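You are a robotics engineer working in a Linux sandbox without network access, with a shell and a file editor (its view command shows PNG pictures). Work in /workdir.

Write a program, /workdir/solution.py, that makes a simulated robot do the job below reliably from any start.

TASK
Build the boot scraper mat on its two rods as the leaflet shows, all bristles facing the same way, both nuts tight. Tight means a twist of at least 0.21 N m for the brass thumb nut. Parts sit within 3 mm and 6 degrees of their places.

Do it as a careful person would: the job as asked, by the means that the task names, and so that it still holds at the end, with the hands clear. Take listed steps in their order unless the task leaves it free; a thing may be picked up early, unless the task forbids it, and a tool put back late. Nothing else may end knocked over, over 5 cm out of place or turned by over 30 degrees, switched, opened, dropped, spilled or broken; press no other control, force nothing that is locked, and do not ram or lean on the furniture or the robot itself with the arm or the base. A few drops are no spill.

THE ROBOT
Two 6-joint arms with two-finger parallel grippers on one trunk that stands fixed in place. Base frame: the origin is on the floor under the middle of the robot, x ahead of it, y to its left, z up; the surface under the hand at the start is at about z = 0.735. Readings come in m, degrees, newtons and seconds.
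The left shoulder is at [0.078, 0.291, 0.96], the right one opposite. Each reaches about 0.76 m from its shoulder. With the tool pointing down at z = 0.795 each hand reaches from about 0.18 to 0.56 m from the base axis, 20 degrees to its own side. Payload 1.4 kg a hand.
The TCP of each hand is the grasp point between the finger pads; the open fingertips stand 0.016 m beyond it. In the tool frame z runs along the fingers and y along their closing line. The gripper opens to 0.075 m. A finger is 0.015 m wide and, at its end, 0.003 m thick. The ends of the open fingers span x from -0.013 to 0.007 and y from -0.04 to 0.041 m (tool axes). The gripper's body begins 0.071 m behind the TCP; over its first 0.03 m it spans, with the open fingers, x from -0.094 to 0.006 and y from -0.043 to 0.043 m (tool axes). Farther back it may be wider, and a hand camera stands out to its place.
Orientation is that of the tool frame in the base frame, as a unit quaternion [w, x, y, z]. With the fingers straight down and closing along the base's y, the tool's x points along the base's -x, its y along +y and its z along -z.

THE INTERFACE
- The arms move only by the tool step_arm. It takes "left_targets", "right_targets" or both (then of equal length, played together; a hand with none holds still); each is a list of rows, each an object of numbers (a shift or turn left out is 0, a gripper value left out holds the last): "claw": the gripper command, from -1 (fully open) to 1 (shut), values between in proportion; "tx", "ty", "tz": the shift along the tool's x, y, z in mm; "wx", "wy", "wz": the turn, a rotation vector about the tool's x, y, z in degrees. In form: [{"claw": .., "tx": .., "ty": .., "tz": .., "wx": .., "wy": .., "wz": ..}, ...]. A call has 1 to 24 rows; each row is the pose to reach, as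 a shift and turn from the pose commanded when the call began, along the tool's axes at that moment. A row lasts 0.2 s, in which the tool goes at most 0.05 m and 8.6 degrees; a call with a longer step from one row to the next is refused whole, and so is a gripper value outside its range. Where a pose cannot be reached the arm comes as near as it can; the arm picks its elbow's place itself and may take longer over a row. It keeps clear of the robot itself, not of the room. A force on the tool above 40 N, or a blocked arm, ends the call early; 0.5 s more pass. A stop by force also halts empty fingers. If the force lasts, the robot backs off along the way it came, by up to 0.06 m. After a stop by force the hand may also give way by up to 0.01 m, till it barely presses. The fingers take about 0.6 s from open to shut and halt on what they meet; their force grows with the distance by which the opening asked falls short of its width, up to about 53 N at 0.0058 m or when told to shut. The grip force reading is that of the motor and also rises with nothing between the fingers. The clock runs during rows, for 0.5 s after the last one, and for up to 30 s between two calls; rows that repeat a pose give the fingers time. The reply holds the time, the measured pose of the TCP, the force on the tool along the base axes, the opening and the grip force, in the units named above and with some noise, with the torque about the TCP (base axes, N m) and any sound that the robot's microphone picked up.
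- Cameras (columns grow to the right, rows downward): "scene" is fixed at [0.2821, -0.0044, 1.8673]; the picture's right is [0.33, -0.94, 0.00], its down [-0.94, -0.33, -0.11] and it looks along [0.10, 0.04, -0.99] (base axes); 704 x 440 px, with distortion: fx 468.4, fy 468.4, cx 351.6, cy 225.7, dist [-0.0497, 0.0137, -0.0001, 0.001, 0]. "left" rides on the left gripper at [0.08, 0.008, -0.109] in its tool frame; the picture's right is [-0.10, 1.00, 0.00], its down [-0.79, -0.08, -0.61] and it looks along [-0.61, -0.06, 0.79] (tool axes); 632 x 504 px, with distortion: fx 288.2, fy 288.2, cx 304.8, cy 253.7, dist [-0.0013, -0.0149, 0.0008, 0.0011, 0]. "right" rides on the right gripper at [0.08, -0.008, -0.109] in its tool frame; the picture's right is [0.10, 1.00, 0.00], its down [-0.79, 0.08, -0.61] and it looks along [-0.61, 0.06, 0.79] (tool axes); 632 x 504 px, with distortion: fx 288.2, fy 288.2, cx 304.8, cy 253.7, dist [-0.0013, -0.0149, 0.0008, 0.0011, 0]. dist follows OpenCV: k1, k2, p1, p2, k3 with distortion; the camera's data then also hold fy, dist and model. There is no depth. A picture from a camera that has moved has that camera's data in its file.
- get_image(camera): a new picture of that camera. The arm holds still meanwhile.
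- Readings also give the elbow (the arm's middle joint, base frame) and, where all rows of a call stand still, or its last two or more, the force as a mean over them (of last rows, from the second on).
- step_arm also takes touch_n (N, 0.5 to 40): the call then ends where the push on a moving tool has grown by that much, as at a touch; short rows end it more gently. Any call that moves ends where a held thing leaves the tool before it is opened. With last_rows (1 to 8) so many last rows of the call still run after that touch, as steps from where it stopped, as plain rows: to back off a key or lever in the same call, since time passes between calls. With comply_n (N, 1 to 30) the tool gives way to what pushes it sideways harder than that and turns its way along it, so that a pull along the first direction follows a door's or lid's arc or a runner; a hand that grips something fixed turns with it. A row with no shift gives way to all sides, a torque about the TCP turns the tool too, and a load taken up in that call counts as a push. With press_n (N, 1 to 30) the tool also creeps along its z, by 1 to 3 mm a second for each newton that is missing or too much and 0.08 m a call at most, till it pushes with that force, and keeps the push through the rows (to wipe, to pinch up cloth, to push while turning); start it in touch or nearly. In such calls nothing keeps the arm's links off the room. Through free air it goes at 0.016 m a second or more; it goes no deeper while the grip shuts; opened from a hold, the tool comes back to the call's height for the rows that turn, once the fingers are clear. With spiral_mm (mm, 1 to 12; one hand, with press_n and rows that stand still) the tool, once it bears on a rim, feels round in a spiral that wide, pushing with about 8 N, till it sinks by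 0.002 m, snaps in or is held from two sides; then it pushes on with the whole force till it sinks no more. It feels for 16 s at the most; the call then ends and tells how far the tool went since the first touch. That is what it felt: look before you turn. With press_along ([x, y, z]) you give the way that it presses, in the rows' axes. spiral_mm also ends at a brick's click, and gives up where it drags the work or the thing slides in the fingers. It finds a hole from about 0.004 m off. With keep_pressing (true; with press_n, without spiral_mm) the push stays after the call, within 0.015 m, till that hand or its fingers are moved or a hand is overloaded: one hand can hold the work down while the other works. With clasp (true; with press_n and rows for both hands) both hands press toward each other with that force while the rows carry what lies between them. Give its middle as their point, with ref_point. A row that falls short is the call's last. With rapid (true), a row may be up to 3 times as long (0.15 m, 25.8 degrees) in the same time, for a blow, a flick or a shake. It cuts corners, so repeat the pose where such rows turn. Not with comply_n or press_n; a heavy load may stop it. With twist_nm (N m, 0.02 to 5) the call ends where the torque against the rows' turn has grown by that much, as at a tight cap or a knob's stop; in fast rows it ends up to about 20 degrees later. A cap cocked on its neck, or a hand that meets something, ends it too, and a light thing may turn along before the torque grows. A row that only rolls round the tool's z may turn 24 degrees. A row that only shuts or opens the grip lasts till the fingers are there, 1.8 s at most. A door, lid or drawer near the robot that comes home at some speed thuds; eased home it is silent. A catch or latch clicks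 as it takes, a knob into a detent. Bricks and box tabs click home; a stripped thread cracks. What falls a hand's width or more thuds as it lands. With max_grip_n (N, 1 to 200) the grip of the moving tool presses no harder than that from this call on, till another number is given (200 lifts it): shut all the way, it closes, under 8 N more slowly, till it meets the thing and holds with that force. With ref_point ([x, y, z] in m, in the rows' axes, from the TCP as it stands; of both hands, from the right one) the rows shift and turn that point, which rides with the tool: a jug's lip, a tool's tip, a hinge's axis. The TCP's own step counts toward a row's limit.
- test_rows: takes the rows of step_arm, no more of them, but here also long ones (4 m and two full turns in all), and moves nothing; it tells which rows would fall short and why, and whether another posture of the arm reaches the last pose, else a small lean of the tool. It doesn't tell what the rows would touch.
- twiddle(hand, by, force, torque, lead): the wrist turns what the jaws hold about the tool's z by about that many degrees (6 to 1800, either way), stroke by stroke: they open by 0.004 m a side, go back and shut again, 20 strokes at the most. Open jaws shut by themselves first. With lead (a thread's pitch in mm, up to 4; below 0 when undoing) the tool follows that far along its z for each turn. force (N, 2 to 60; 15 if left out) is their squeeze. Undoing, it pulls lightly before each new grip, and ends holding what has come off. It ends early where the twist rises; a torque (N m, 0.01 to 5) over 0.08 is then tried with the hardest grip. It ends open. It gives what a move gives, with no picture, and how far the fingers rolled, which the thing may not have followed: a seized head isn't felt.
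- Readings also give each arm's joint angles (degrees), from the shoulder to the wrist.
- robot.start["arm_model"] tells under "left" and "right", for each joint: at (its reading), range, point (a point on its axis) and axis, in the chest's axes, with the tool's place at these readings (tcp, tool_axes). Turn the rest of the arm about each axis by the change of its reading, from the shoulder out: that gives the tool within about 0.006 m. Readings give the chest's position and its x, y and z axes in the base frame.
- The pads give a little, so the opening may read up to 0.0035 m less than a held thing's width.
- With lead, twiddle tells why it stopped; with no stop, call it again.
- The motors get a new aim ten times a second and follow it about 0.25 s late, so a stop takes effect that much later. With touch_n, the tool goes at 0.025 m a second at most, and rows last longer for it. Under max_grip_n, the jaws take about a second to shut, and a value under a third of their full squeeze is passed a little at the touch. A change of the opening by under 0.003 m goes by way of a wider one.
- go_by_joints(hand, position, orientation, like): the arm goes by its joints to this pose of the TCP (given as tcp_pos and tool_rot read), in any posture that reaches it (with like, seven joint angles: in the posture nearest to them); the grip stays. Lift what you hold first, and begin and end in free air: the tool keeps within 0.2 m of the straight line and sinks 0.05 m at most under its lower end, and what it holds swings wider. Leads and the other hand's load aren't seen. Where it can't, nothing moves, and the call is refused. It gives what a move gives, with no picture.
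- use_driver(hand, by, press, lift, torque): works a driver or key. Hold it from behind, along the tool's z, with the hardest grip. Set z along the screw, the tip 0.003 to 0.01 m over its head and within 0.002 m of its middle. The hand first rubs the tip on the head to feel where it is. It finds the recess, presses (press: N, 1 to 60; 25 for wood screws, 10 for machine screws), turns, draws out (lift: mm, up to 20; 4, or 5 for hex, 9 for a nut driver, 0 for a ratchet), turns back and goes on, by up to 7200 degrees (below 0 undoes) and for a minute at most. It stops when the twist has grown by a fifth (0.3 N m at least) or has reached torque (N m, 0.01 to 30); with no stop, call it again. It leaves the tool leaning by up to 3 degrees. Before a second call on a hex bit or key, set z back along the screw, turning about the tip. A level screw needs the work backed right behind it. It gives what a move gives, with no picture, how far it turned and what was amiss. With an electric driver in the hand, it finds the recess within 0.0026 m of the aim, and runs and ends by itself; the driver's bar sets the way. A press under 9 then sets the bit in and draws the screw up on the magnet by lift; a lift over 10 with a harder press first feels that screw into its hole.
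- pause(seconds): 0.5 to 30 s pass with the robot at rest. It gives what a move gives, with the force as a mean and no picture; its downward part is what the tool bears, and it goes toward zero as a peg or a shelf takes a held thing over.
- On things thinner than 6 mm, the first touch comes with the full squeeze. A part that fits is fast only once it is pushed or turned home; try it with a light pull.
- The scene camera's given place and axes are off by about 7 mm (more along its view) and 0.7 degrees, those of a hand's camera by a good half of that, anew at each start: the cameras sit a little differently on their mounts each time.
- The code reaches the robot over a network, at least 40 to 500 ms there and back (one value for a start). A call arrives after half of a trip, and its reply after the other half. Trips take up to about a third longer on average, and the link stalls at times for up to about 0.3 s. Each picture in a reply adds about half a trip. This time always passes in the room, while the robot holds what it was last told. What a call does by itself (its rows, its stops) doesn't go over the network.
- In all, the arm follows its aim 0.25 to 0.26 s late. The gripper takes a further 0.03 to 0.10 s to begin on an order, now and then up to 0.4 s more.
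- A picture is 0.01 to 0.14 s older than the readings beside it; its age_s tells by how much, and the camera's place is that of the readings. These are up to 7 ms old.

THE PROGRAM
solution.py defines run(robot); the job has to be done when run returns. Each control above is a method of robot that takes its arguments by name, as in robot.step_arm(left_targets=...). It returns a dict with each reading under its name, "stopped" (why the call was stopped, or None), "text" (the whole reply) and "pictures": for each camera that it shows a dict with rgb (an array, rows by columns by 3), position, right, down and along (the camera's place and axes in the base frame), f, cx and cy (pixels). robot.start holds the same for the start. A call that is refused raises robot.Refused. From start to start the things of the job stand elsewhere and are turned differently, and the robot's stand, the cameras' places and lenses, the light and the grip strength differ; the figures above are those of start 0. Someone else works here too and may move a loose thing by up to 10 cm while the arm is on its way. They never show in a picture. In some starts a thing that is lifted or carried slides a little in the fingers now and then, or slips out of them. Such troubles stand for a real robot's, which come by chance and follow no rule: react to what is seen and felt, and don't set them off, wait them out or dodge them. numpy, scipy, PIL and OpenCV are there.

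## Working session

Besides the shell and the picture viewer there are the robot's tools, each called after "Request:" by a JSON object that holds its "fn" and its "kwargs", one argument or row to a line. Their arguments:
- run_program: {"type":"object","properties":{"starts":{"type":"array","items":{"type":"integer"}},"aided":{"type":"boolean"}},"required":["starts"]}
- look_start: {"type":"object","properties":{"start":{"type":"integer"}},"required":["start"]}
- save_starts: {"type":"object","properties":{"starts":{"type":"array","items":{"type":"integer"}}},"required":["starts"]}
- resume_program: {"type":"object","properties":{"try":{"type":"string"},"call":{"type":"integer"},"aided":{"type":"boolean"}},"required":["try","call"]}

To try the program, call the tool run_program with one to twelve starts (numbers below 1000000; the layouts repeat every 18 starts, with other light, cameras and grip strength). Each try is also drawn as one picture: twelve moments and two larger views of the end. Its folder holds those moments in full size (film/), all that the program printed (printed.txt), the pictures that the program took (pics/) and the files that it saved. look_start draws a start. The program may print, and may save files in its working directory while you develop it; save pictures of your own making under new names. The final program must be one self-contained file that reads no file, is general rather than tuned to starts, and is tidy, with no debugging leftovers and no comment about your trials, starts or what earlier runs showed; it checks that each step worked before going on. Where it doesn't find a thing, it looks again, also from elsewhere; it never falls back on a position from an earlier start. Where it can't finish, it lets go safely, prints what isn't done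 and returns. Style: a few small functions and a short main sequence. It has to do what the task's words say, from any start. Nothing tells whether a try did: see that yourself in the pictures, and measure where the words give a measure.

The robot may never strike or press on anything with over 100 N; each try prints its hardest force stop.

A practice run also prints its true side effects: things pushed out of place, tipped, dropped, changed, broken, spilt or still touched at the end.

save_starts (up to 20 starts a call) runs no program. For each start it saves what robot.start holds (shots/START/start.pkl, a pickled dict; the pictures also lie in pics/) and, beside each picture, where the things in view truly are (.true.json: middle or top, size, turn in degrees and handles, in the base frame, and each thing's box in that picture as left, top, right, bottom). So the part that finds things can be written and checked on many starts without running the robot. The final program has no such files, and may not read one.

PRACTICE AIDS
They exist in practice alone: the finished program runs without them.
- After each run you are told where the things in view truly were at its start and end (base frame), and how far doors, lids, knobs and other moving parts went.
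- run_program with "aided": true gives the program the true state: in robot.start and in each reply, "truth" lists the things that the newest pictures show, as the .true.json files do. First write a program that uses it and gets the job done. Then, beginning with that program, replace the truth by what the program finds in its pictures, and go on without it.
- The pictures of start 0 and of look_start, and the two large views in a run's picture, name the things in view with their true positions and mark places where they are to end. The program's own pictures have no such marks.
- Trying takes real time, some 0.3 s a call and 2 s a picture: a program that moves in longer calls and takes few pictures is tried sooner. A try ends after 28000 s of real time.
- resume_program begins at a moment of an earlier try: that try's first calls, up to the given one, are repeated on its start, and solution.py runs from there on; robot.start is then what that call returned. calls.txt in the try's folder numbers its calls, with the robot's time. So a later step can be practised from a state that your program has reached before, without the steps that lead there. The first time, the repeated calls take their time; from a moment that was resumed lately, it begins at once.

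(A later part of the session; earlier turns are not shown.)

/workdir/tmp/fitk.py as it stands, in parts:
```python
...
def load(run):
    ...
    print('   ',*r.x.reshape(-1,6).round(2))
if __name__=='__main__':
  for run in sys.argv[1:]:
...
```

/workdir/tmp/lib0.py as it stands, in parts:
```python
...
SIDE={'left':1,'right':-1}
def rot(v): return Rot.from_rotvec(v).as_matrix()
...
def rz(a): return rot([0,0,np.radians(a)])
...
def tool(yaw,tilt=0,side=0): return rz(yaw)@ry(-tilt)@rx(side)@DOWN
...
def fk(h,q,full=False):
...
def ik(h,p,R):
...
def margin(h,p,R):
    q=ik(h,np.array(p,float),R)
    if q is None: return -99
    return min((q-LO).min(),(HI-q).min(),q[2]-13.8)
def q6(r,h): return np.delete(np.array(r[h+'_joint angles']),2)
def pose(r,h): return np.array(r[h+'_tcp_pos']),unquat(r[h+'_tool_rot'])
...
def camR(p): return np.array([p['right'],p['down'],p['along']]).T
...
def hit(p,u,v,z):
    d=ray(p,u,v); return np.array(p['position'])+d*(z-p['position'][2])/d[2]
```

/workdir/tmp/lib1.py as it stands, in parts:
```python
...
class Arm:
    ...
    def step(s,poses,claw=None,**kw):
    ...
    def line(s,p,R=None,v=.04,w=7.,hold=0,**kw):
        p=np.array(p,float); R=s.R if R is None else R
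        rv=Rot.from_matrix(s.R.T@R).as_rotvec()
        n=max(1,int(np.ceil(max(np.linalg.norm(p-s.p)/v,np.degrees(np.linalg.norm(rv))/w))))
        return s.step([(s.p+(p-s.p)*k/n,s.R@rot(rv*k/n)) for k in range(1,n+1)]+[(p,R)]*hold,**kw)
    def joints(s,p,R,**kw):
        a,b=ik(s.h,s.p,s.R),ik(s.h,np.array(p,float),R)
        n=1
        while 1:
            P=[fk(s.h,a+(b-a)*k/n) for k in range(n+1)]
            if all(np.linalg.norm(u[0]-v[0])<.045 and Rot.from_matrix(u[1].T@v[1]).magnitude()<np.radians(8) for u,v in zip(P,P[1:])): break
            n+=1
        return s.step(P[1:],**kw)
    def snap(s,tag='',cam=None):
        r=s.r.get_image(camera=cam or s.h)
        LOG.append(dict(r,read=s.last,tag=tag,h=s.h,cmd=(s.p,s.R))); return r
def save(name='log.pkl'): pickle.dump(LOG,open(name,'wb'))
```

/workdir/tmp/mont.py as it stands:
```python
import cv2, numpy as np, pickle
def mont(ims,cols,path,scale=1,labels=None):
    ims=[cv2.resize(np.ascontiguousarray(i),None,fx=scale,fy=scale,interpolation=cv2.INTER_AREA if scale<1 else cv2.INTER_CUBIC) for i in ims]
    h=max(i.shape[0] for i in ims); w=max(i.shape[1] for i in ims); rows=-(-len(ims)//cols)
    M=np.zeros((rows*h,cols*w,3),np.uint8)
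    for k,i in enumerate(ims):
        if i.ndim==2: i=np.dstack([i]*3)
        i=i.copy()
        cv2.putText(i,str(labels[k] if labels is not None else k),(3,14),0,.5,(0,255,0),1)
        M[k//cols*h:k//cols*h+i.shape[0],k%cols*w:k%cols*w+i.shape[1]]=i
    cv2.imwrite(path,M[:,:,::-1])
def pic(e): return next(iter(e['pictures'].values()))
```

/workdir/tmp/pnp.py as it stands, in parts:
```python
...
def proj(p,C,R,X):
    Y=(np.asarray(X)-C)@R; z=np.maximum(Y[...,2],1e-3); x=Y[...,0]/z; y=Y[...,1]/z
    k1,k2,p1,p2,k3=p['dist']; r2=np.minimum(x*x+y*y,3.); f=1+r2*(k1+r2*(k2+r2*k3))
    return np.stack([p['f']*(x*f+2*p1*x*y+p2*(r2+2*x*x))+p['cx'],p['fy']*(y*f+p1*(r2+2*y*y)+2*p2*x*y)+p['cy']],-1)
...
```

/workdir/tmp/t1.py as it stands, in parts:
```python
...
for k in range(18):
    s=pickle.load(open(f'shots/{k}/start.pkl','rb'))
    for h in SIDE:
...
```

View /workdir/tmp/a.png

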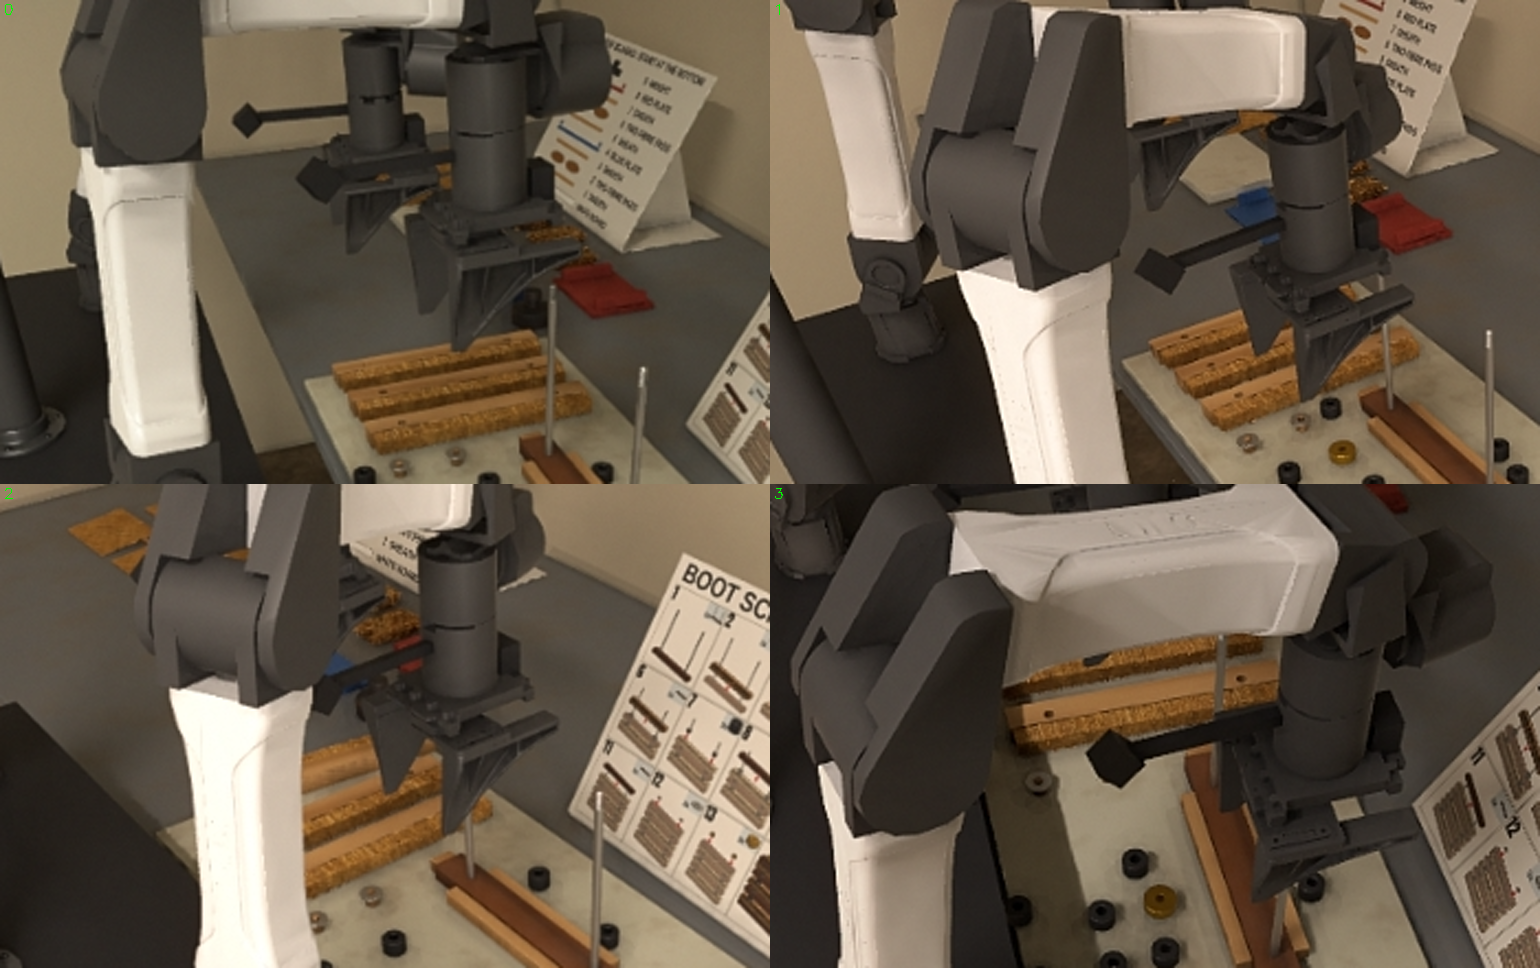

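```bash
cd /workdir; cat > tmp/e2.py <<'EOF'
def run(robot):
    A={h:Arm(robot,h) for h in SIDE}; l,r=A['left'],A['right']
    rng=np.random.default_rng(1)
    park={h:(np.array([.25,.42*SIDE[h],1.03]),tool(0,15)) for h in SIDE}
    for h in SIDE: A[h].line(A[h].p+[0,0,.04],tool(0,10)); A[h].joints(*park[h])
    l.joints([.36,.10,1.06],tool(-75,62))
    for name,R,p in (('side',tool(0,20),[.40,-.13,1.03]),('front',tool(90,35),[.36,-.08,1.05]),('hor',tool(10,90)@rz(90),[.44,-.14,1.03]),('hor2',tool(10,90),[.44,-.14,1.06])):
        print(name,margin('right',p,R))
        r.joints(p,R)
        for c in (-1,1):
            r.line(r.p,claw=c,hold=4); l.last=r.last; l.snap(name+str(c)); r.snap('self'+str(c))
    r.line(r.p,claw=-1,hold=4)
    l.joints(*park['left'])
    r.joints([.42,-.13,1.04],tool(25,38))
    for k in range(3): r.snap('still')
    F=[]
    def rec(tag): F.append((tag,r.p.copy(),r.R.copy(),{k:v for k,v in r.last.items() if k not in('pictures','truth')}))
    for k in range(3): r.last=robot.pause(seconds=1); rec('pause')
    q0=ik('right',r.p,r.R)
    for d in list(range(0,12))+list(range(12,-12,-1))+list(range(-12,1)):
        r.step([fk('right',q0+d*.12*np.array([1,1,-1,1,1,1]))]); rec('ramp')
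    for k in range(30):
        r.line(fk('right',q0)[0]+rng.normal(0,.004,3),fk('right',q0)[1]); rec('rand')
        if k%5==0: r.last=robot.pause(seconds=1); rec('pause')
    for k in range(12):
        q=q0+rng.normal(0,2,6); r.line(*fk('right',q)); rec('pre')
        amp=np.array([.5,1.4,1.4,.8,.8,.8])*np.array([1,1,-1,1,1,1])
        n=(12,20)[k%2]
        r.step([fk('right',q+amp*(1-i/n)*(1 if i%4<2 else -1)) for i in range(n)]+[fk('right',q)]); rec('dither')
    pickle.dump(F,open('fr.pkl','wb')); save()
EOF
cat tmp/lib0.py tmp/lib1.py tmp/e2.py > solution.py; python3 -c "
exec(open('tmp/lib0.py').read())
print(margin('left',[.36,.10,1.06],tool(-75,62)))
for name,R,p in (('side',tool(0,20),[.40,-.13,1.03]),('front',tool(90,35),[.36,-.08,1.05]),('hor',tool(10,90)@rz(90),[.44,-.14,1.03]),('hor2',tool(10,90),[.44,-.14,1.06]),('x',tool(25,38),[.42,-.13,1.04])): print(margin('right',p,R))
"
```

```text
39.00495527840952
15.917894507616495
15.54874806154416
17.78422177227344
30.2409890264841
42.25723178901103
```

Request:
{"fn": "run_program", "kwargs": {
  "starts": [0]
}}

```text
start 0: the program ran to its end; ended at 224 s after 151 calls; force stops 0; side effects: none; picture: runs/005_start0/film.png
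truly, at the start (base frame, m): coir bristle bar middle [0.441, 0.174, 0.758], turned 0.0 degrees; black spacer middle [0.369, -0.096, 0.755], turned -55.0 degrees; black spacer middle [0.405, -0.018, 0.755], turned 128.0 degrees; dark wooden slat middle [0.442, -0.245, 0.756], turned 0.0 degrees; black spacer middle [0.319, -0.116, 0.755], turned 42.0 degrees; black spacer middle [0.278, -0.261, 0.755], turned -95.0 degrees; coir bristle bar middle [0.441, 0.251, 0.758], turned 0.0 degrees; black spacer middle [0.313, -0.051, 0.755], turned -15.0 degrees; black spacer middle [0.275, 0.071, 0.755], turned -69.0 degrees; dark wooden slat middle [0.442, -0.315, 0.756], turned 0.0 degrees; black spacer middle [0.536, 0.048, 0.755], turned 137.0 degrees; black spacer middle [0.281, 0.003, 0.755], turned 103.0 degrees; coir bristle bar middle [0.441, 0.328, 0.758], turned 0.0 degrees; dark wooden slat middle [0.447, -0.429, 0.756], turned 178.0 degrees; wide washer middle [0.321, 0.107, 0.76], turned 90.0 degrees; wide washer middle [0.386, 0.107, 0.76], turned 90.0 degrees
truly, at the end (base frame, m): coir bristle bar middle [0.441, 0.174, 0.758], turned 0.0 degrees; black spacer middle [0.369, -0.096, 0.755], turned -55.0 degrees; black spacer middle [0.405, -0.018, 0.755], turned 128.0 degrees; dark wooden slat middle [0.442, -0.245, 0.756], turned 0.0 degrees; black spacer middle [0.319, -0.116, 0.755], turned 42.0 degrees; black spacer middle [0.278, -0.261, 0.755], turned -95.0 degrees; coir bristle bar middle [0.441, 0.251, 0.758], turned 0.0 degrees; black spacer middle [0.313, -0.051, 0.755], turned -15.0 degrees; black spacer middle [0.275, 0.071, 0.755], turned -69.0 degrees; dark wooden slat middle [0.442, -0.315, 0.756], turned 0.0 degrees; black spacer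 middle [0.536, 0.048, 0.755], turned 137.0 degrees; black spacer middle [0.281, 0.003, 0.755], turned 103.0 degrees; coir bristle bar middle [0.441, 0.328, 0.758], turned 0.0 degrees; dark wooden slat middle [0.447, -0.429, 0.756], turned 178.0 degrees; wide washer middle [0.321, 0.107, 0.76], turned 90.0 degrees; wide washer middle [0.386, 0.107, 0.76], turned 90.0 degrees
side 15.917894507616495
front 15.54874806154416
hor 17.78422177227344
hor2 30.2409890264841
```

```bash
cd /workdir; cat > tmp/f2.py <<'EOF'
import sys; sys.path.insert(0,'tmp')
from fitk import *
import matplotlib
EOF
python3 -c "import matplotlib" ; cat > tmp/f2.py <<'EOF'
import sys; sys.path.insert(0,'tmp')
from fitk import *
F=pickle.load(open('runs/005_start0/fr.pkl','rb')); L=pickle.load(open('runs/005_start0/log.pkl','rb'))
for e in L[-3:]: print(pic(e)['position'],pic(e)['along'],pic(e)['right'])
q0=None
for i,(tag,p,R,r) in enumerate(F):
    qc=ik('right',p,R); q=q6(r,'right')
    if q0 is None: q0=qc
    if tag=='ramp' and i%3: continue
    if tag=='rand' and i>66: continue
    if tag=='pre': continue
    print(tag,(qc-q0).round(1),(q-q0).round(1) if tag=='ramp' else (qc-q).round(1),((pose(r,'right')[0]-p)*1e3).round(1))
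mont([pic(e)['rgb'] for e in L if e['h']=='left'][:8]+[pic(L[3])['rgb']],3,'tmp/a.png',.8)
EOF
python3 tmp/f2.py
```

```text
[ 0.3034 -0.1918  1.0759] [ 0.8534  0.4607 -0.2438] [-0.4882  0.8703 -0.0644]
[ 0.3034 -0.1918  1.0759] [ 0.8534  0.4607 -0.2437] [-0.4882  0.8703 -0.0644]
[ 0.3035 -0.1918  1.0759] [ 0.8534  0.4607 -0.2436] [-0.4882  0.8703 -0.0644]
pause [0. 0. 0. 0. 0. 0.] [-0.3  0.6 -0.5  0.4 -0.4 -0. ] [-1.3  0.2  0.8]
pause [0. 0. 0. 0. 0. 0.] [-0.3  0.5 -0.5  0.4 -0.4 -0. ] [-1.3  0.3  0.9]
pause [0. 0. 0. 0. 0. 0.] [-0.3  0.5 -0.5  0.4 -0.4 -0.1] [-1.2  0.3  1. ]
ramp [-0. -0.  0.  0.  0. -0.] [ 0.3 -0.5  0.5 -0.4  0.4  0.1] [-1.2  0.3  1. ]
ramp [ 0.4  0.4 -0.4  0.4  0.4  0.4] [ 0.4 -0.5  0.5 -0.3  0.4  0.1] [-0.9 -0.7  2. ]
ramp [ 0.7  0.7 -0.7  0.7  0.7  0.7] [ 0.6 -0.1  0.1  0.4  0.5  0.4] [-1.6 -1.6  0.7]
ramp [ 1.1  1.1 -1.1  1.1  1.1  1.1] [ 1.   0.3 -0.2  0.6  0.7  0.9] [-2.  -1.2 -0.2]
ramp [ 1.4  1.4 -1.4  1.4  1.4  1.4] [ 1.5  0.8 -0.7  0.9  1.5  1.2] [-1.3 -0.6  0.6]
ramp [ 1.1  1.1 -1.1  1.1  1.1  1.1] [ 1.3  0.8 -0.8  1.   1.4  1.2] [-1.1 -0.4  0.3]
ramp [ 0.7  0.7 -0.7  0.7  0.7  0.7] [ 1.1  0.7 -0.8  0.9  1.3  0.9] [-0.8  1.   0.2]
ramp [ 0.4  0.4 -0.4  0.4  0.4  0.4] [ 0.8  0.7 -0.8  0.7  1.1  0.6] [-0.   1.  -0.5]
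ramp [-0. -0.  0.  0.  0. -0.] [ 0.2  0.7 -0.6  0.4  0.3  0.3] [ 0.8  0.9 -1.8]
ramp [-0.4 -0.4  0.4 -0.4 -0.4 -0.4] [-0.   0.2  0.3 -0.3  0.2  0. ] [ 0.2  1.2 -3.4]
ramp [-0.7 -0.7  0.7 -0.7 -0.7 -0.7] [-0.5 -0.4  0.6 -0.6 -0.5 -0.3] [ 0.1  0.8 -2.3]
ramp [-1.1 -1.1  1.1 -1.1 -1.1 -1.1] [-0.8 -0.4  0.6 -0.6 -0.7 -0.6] [ 0.2  1.1 -2.5]
ramp [-1.4 -1.4  1.4 -1.4 -1.4 -1.4] [-1.2 -0.8  1.1 -1.1 -0.9 -1. ] [ 0.2  0.8 -3.2]
ramp [-1.1 -1.1  1.1 -1.1 -1.1 -1.1] [-1.1 -0.8  1.1 -1.1 -0.9 -1. ] [ 0.4 -0.6 -2.2]
ramp [-0.7 -0.7  0.7 -0.7 -0.7 -0.7] [-0.9 -0.8  1.1 -0.8 -0.9 -1. ] [-0.5 -1.3 -1.7]
ramp [-0.4 -0.4  0.4 -0.4 -0.4 -0.4] [-0.6 -0.8  1.1 -0.8 -0.6 -0.7] [-0.7 -1.3 -0.7]
ramp [-0. -0.  0.  0.  0. -0.] [-0.2 -0.5  0.6 -0.4 -0.4 -0.3] [-0.8 -1.3  0.3]
rand [ 0.4  0.6 -1.   0.3  0.3  0.3] [ 0.2  0.6 -0.7  0.5  0.5  0.3] [-0.6 -1.5  0.3]
pause [ 0.4  0.6 -1.   0.3  0.3  0.3] [ 0.2  0.5 -0.6  0.5  0.5  0.3] [-0.5 -1.3  0.6]
rand [ 1.  -0.6  0.3  0.4  0.6  0.8] [ 0.2 -0.5  0.3  0.4  0.3  0.1] [ 3.3  1.5 -0.6]
rand [ 0.5 -0.2 -0.2  0.3  0.3  0.4] [-0.1 -0.2 -0.1  0.4  0.1 -0.2] [ 0.5  1.7 -0.8]
rand [-0.1  0.3 -0.8  0.5 -0.  -0.1] [-0.1  0.3 -0.8  0.6 -0.1 -0.5] [-1.   0.7 -1.7]
rand [ 0.1 -0.7  1.2 -0.5  0.1  0.1] [-0.  -0.5  0.  -0.  -0.1 -0.4] [ 0.5  0.8 -2.8]
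rand [-0.2  0.5 -0.2 -0.2 -0.1 -0.1] [-0.   0.6 -0.9  0.2 -0.2 -0.5] [-2.9 -1.  -1.3]
pause [-0.2  0.5 -0.2 -0.2 -0.1 -0.1] [-0.   0.6 -0.9  0.2 -0.2 -0.5] [-2.9 -1.  -1.1]
rand [ 0.1 -0.7  0.7 -0.   0.   0.1] [ 0.  -0.5  0.1  0.3 -0.  -0.3] [ 2.1  1.  -1.9]
rand [ 0.9  0.4 -1.4  1.   0.5  0.7] [ 0.1  0.5 -0.8  0.5  0.3 -0. ] [-1.3 -0.8 -0.8]
rand [-0.4 -2.9  3.1 -0.3 -0.2 -0.3] [-0.4 -0.6  0.1  0.1 -0.2 -0.6] [ 0.3  2.7 -3.2]
rand [ 0.3 -0.2  0.   0.2  0.2  0.2] [-0.   0.8 -1.   0.4  0.1 -0.1] [-2.6 -1.2 -0.9]
rand [-1.3  1.2 -1.  -0.3 -0.8 -1. ] [-0.4  0.6 -1.   0.1 -0.3 -0.7] [-4.6  0.4 -2. ]
pause [-1.3  1.2 -1.  -0.3 -0.8 -1. ] [-0.4  0.6 -1.   0.1 -0.3 -0.7] [-4.5  0.3 -1.9]
rand [-0.2  1.9 -2.7  0.8 -0.1 -0.2] [ 0.   0.6 -1.   0.8  0.1 -0.1] [-1.2 -0.7 -0.4]
pause [-0.   0.   0.4 -0.5 -0.  -0. ] [ 0.2  0.4 -0.4 -0.1  0.3  0.2] [-1.8 -1.5 -0.4]
pause [ 0.2  0.   0.9 -0.9  0.1  0.1] [-0.   0.1 -0.1 -0.2  0.2 -0. ] [-1.2 -0.1  0. ]
pause [-0.5  0.4  0.9 -1.3 -0.3 -0.4] [-0.2  0.3  0.3 -0.3 -0.2 -0.5] [-1.3  1.2  3.4]
dither [ 1.8  0.5 -0.2 -0.5  2.1 -4.5] [-0.1  0.  -0.1  0.2 -0.2 -0.1] [-0.2  0.8 -0.1]
dither [-0.3  0.1 -2.9  0.7 -1.3  1.7] [-0.1 -0.  -0.1 -0.1 -0.3 -0.1] [-0.5 -0.2 -0.6]
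dither [-0.3  1.3  2.4  0.8 -1.8 -3. ] [-0.   0.  -0.2  0.1 -0.1  0. ] [-0.2 -0.3 -0.8]
dither [ 3.5 -0.2 -1.4  0.3 -0.4  1.7] [-0.1  0.1  0.1 -0.1 -0.1 -0. ] [-0.4 -0.1  1.1]
dither [ 0.1  0.  -1.4  0.9 -2.1  1.3] [-0.1  0.1 -0.3  0.2 -0.1 -0.1] [-0.5  0.6 -0. ]
dither [ 3.  -3.  -4.9  1.2  5.1 -2. ] [-0.   0.  -0.3  0.1 -0.1 -0.1] [-0.4 -0.1 -0.9]
dither [-2.5  1.2 -1.7 -1.  -0.7  1.1] [ 0.  -0.  -0.1  0.   0.1  0. ] [-0.4  0.2 -0.7]
dither [-0.8  0.6 -0.4 -1.7 -0.6 -1.9] [-0.1  0.  -0.3  0.3 -0.  -0. ] [-0.2 -0.1 -0.9]
dither [ 0.  -2.2 -2.2  2.9 -0.1 -0.1] [-0.3  0.1 -0.3  0.2 -0.5 -0.1] [-0.4  0.5 -0.6]
dither [ 1.  -0.8 -0.5  0.9  0.6 -2.3] [-0.1 -0.  -0.1 -0.2 -0.2 -0.1] [-0.8 -0.  -1.1]
dither [ 1.7 -1.2 -2.1 -1.8 -0.8  3.3] [-0.1  0.  -0.   0.1 -0.1  0. ] [ 0.1  0.3 -0.1]
dither [-2.4  0.3 -4.3 -0.   1.8 -0.5] [-0.   0.  -0.2 -0.1 -0.2 -0. ] [-0.8 -0.5 -1.1]Traceback (most recent call last):
  File "<string>", line 1, in <module>
    import matplotlib
ModuleNotFoundError: No module named 'matplotlib'
```

View /workdir/tmp/a.png

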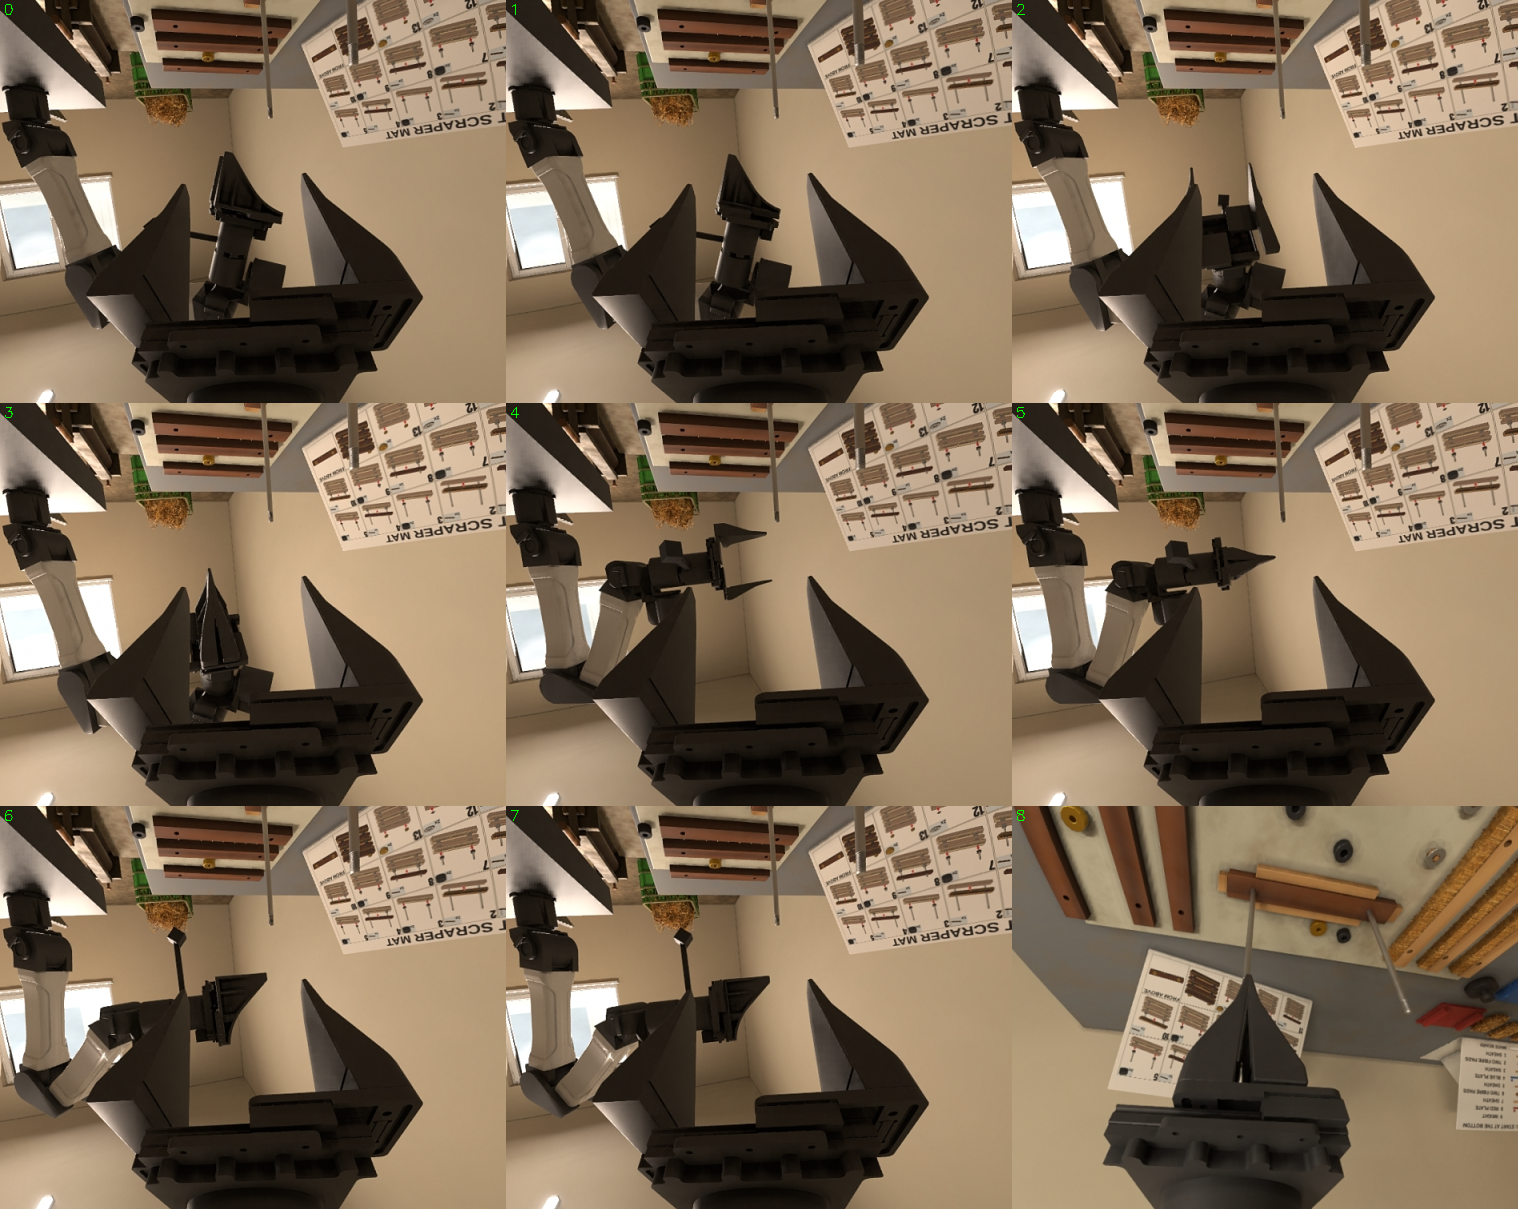

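```bash
cd /workdir; cat > tmp/f3.py <<'EOF'
import sys; sys.path.insert(0,'tmp')
from fitk import *
L=pickle.load(open('runs/005_start0/log.pkl','rb'))
CAL={'left':np.array([0.88,0.6,0.31,-0.89,2.64,2.2,4.14,-0.45,-6.02,-0.36,-0.52,0.]),'right':np.array([-0.88,0.58,-0.62,1.66,-1.38,-4.45,-2.79,5.07,-3.92,-0.2,-0.58,-0.19])}
def true(e,h): return fk(h,q6(e['read'],h)+CAL[h][:6])
def cam(e):
    h=e['h']; c=pic(e); p,R=pose(e['read'],h); P,Q=true(e,h); x=CAL[h]
    return P+Q@(R.T@(c['position']-p)+x[6:9]*1e-3),Q@rot(np.radians(x[9:]))@R.T@camR(c)
def rect(e,o,a,b,ra,rb,s,gain=2.5,step=.02):
    C,R=cam(e); A,B=np.meshgrid(np.arange(*ra,s),np.arange(*rb,s))
    uv=proj(pic(e),C,R,o+A[...,None]*a+B[...,None]*b).astype('f4'); im=cv2.remap(pic(e)['rgb'],uv[...,0],uv[...,1],cv2.INTER_CUBIC)
    im=(255*(im/255.)**(1/gain*1.4)).astype('u1')
    for x in np.arange(np.ceil(ra[0]/step)*step,ra[1],step):
        c=int(round((x-ra[0])/s)); im[::3,c%im.shape[1]]=(0,200,255); cv2.putText(im,'%d'%round(x*1e3),(c-12,26),0,.35,(0,0,255))
    for x in np.arange(np.ceil(rb[0]/step)*step,rb[1],step):
        c=int(round((x-rb[0])/s)); im[c%im.shape[0],::3]=(0,200,255); cv2.putText(im,'%d'%round(x*1e3),(2,c+4),0,.35,(0,0,255))
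    return im
if __name__=='__main__':
    E=[e for e in L if e['h']=='left']; ims=[]
    for k,ax in ((7,0),(1,0),(5,1),(4,1)):
        p,R=true(E[k],'right'); ims.append(rect(E[k],p,R[:,2],R[:,ax],(-.3,.04),(-.14,.11),.00045))
    mont(ims,2,'tmp/a.png')
    for k in (0,5,12,7,4):
        s=pickle.load(open(f'shots/{k}/start.pkl','rb')); p=s['pictures']['scene']
        for u,v in {0:[(103,366),(144,264)],5:[(824-704,1283-880),(983-704,1249-880),(980-704,1222-880)],12:[(183,426),(327,322),(328,356)],7:[(848-704,388),(1016-704,355),(1016-704,370),(860-704,403)],4:[(183,1286-880),(279,1226-880),(278,1254-880)]}[k]: print(k,[hit(p,u,v,z)[:2].round(3) for z in (.89,.85)])
EOF
python3 tmp/f3.py
```

```text
0 [array([-0.066,  0.418]), array([-0.08 ,  0.436])]
0 [array([0.159, 0.415]), array([0.154, 0.433])]
5 [array([-0.066, -0.565]), array([-0.077, -0.531])]
5 [array([ 0.126, -0.581]), array([ 0.13 , -0.548])]
5 [array([ 0.133, -0.535]), array([ 0.138, -0.498])]
12 [array([-0.088, -0.472]), array([-0.084, -0.447])]
12 [array([ 0.143, -0.457]), array([ 0.161, -0.431])]
12 [array([ 0.109, -0.503]), array([ 0.125, -0.48 ])]
7 [array([-0.068, -0.448]), array([-0.08 , -0.434])]
7 [array([ 0.158, -0.455]), array([ 0.159, -0.442])]
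7 [array([ 0.154, -0.475]), array([ 0.154, -0.463])]
7 [array([-0.054, -0.471]), array([-0.065, -0.459])]
4 [array([ 0.017, -0.457]), array([ 0.017, -0.431])]
4 [array([ 0.162, -0.449]), array([ 0.172, -0.422])]
4 [array([ 0.139, -0.487]), array([ 0.148, -0.463])]
```

View /workdir/tmp/a.png

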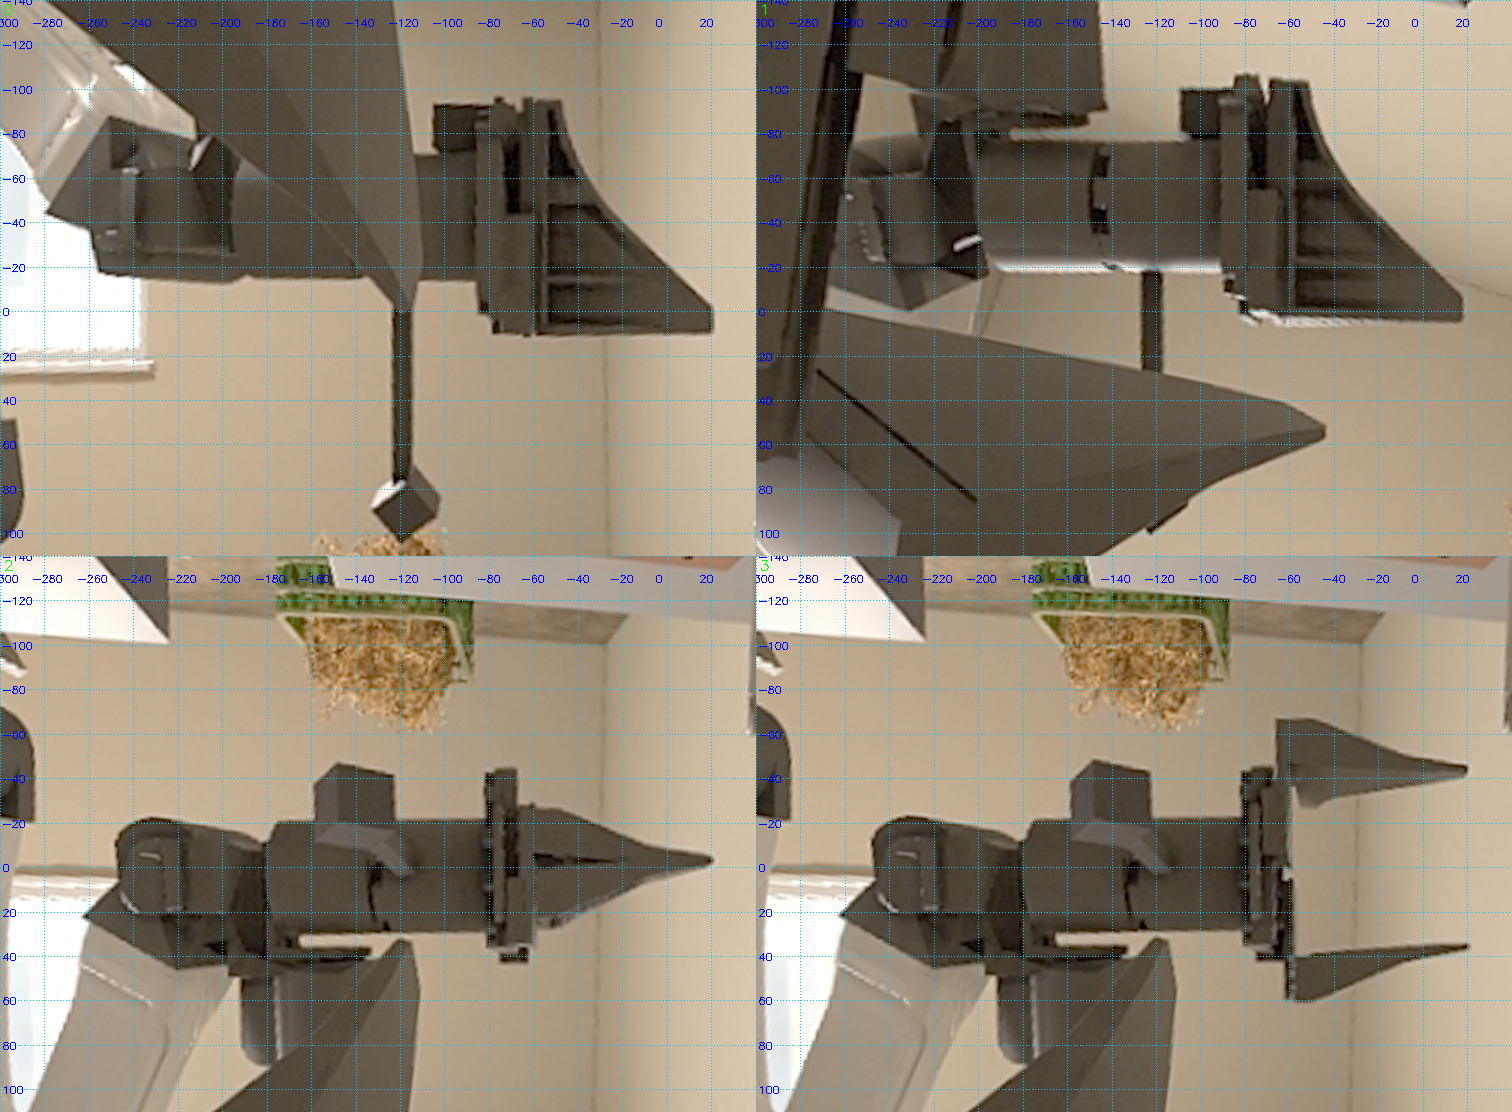

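```bash
cd /workdir; cat > tmp/col.py <<'EOF'
import sys,json; sys.path.insert(0,'tmp')
from pnp import *
np.set_printoptions(suppress=True,linewidth=200,precision=2)
ims=[]
for k in range(18):
    s=pickle.load(open(f'shots/{k}/start.pkl','rb')); p=s['pictures']['scene']; T=json.load(open(f'shots/{k}/pics/000_scene.true.json'))['things']
    allT={(t['name'],tuple(t['centre'])):t for c in('scene','left','right') for t in json.load(open(f'shots/{k}/pics/000_{c}.true.json'))['things']}
    w=min(t['centre'] for t in allT.values() if 'washer' in t['name']); dx,dy=w[0]-.321,w[1]-.107
    X,Y=np.meshgrid(np.arange(.75,.1,-.002),np.arange(.65,-.75,-.002),indexing='ij')
    uv=proj(p,np.array(p['position']),camR(p),np.dstack([X,Y,0*X+.76])).astype('f4'); im=cv2.remap(p['rgb'],uv[...,0],uv[...,1],cv2.INTER_LINEAR); ims.append(im)
    print(k,sorted({(t['name'][:5],t['foot_top_z'][0],t['tilt']) for t in allT.values() if t['foot_top_z'][0] not in(.747,.759) or t['tilt']}),end=' ')
    b=im[(abs(X-.36-dx)<.06)&(abs(Y+.06-dy)<.12)]; print(np.percentile(b,70,axis=0))
mont(ims,3,'tmp/a.png',.72)
EOF
python3 tmp/col.py
```

```text
0 [] [165. 147. 117.]
1 [('coir ', 0.735, 0)] [158. 145. 113.]
2 [('coir ', 0.735, 3), ('dark ', 0.735, 12)] [155. 145. 115.]
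3 [('coir ', 0.733, 11), ('dark ', 0.735, 4)] [195.3 170.  134. ]
4 [('dark ', 0.735, 6)] [155. 138. 108.]
5 [] [163. 151. 119.]
6 [('dark ', 0.735, 8)] [179. 155. 122.]
7 [('coir ', 0.733, 9)] [137. 123. 100.]
8 [('coir ', 0.733, 7)] [169. 151. 118.]
9 [('dark ', 0.735, 5)] [170. 150. 123.]
10 [('dark ', 0.735, 9)] [165. 149. 119.]
11 [('dark ', 0.735, 6)] [160. 145. 119.]
12 [('dark ', 0.735, 5)] [163. 146. 115.]
13 [('dark ', 0.735, 6)] [139.  119.3  93. ]
14 [('dark ', 0.735, 8)] [139. 128. 102.]
15 [('coir ', 0.735, 14)] [186. 166. 136.]
16 [('coir ', 0.735, 0), ('dark ', 0.735, 7)] [192. 175. 141.]
17 [('coir ', 0.735, 0), ('dark ', 0.735, 9)] [155. 137. 109.]
```

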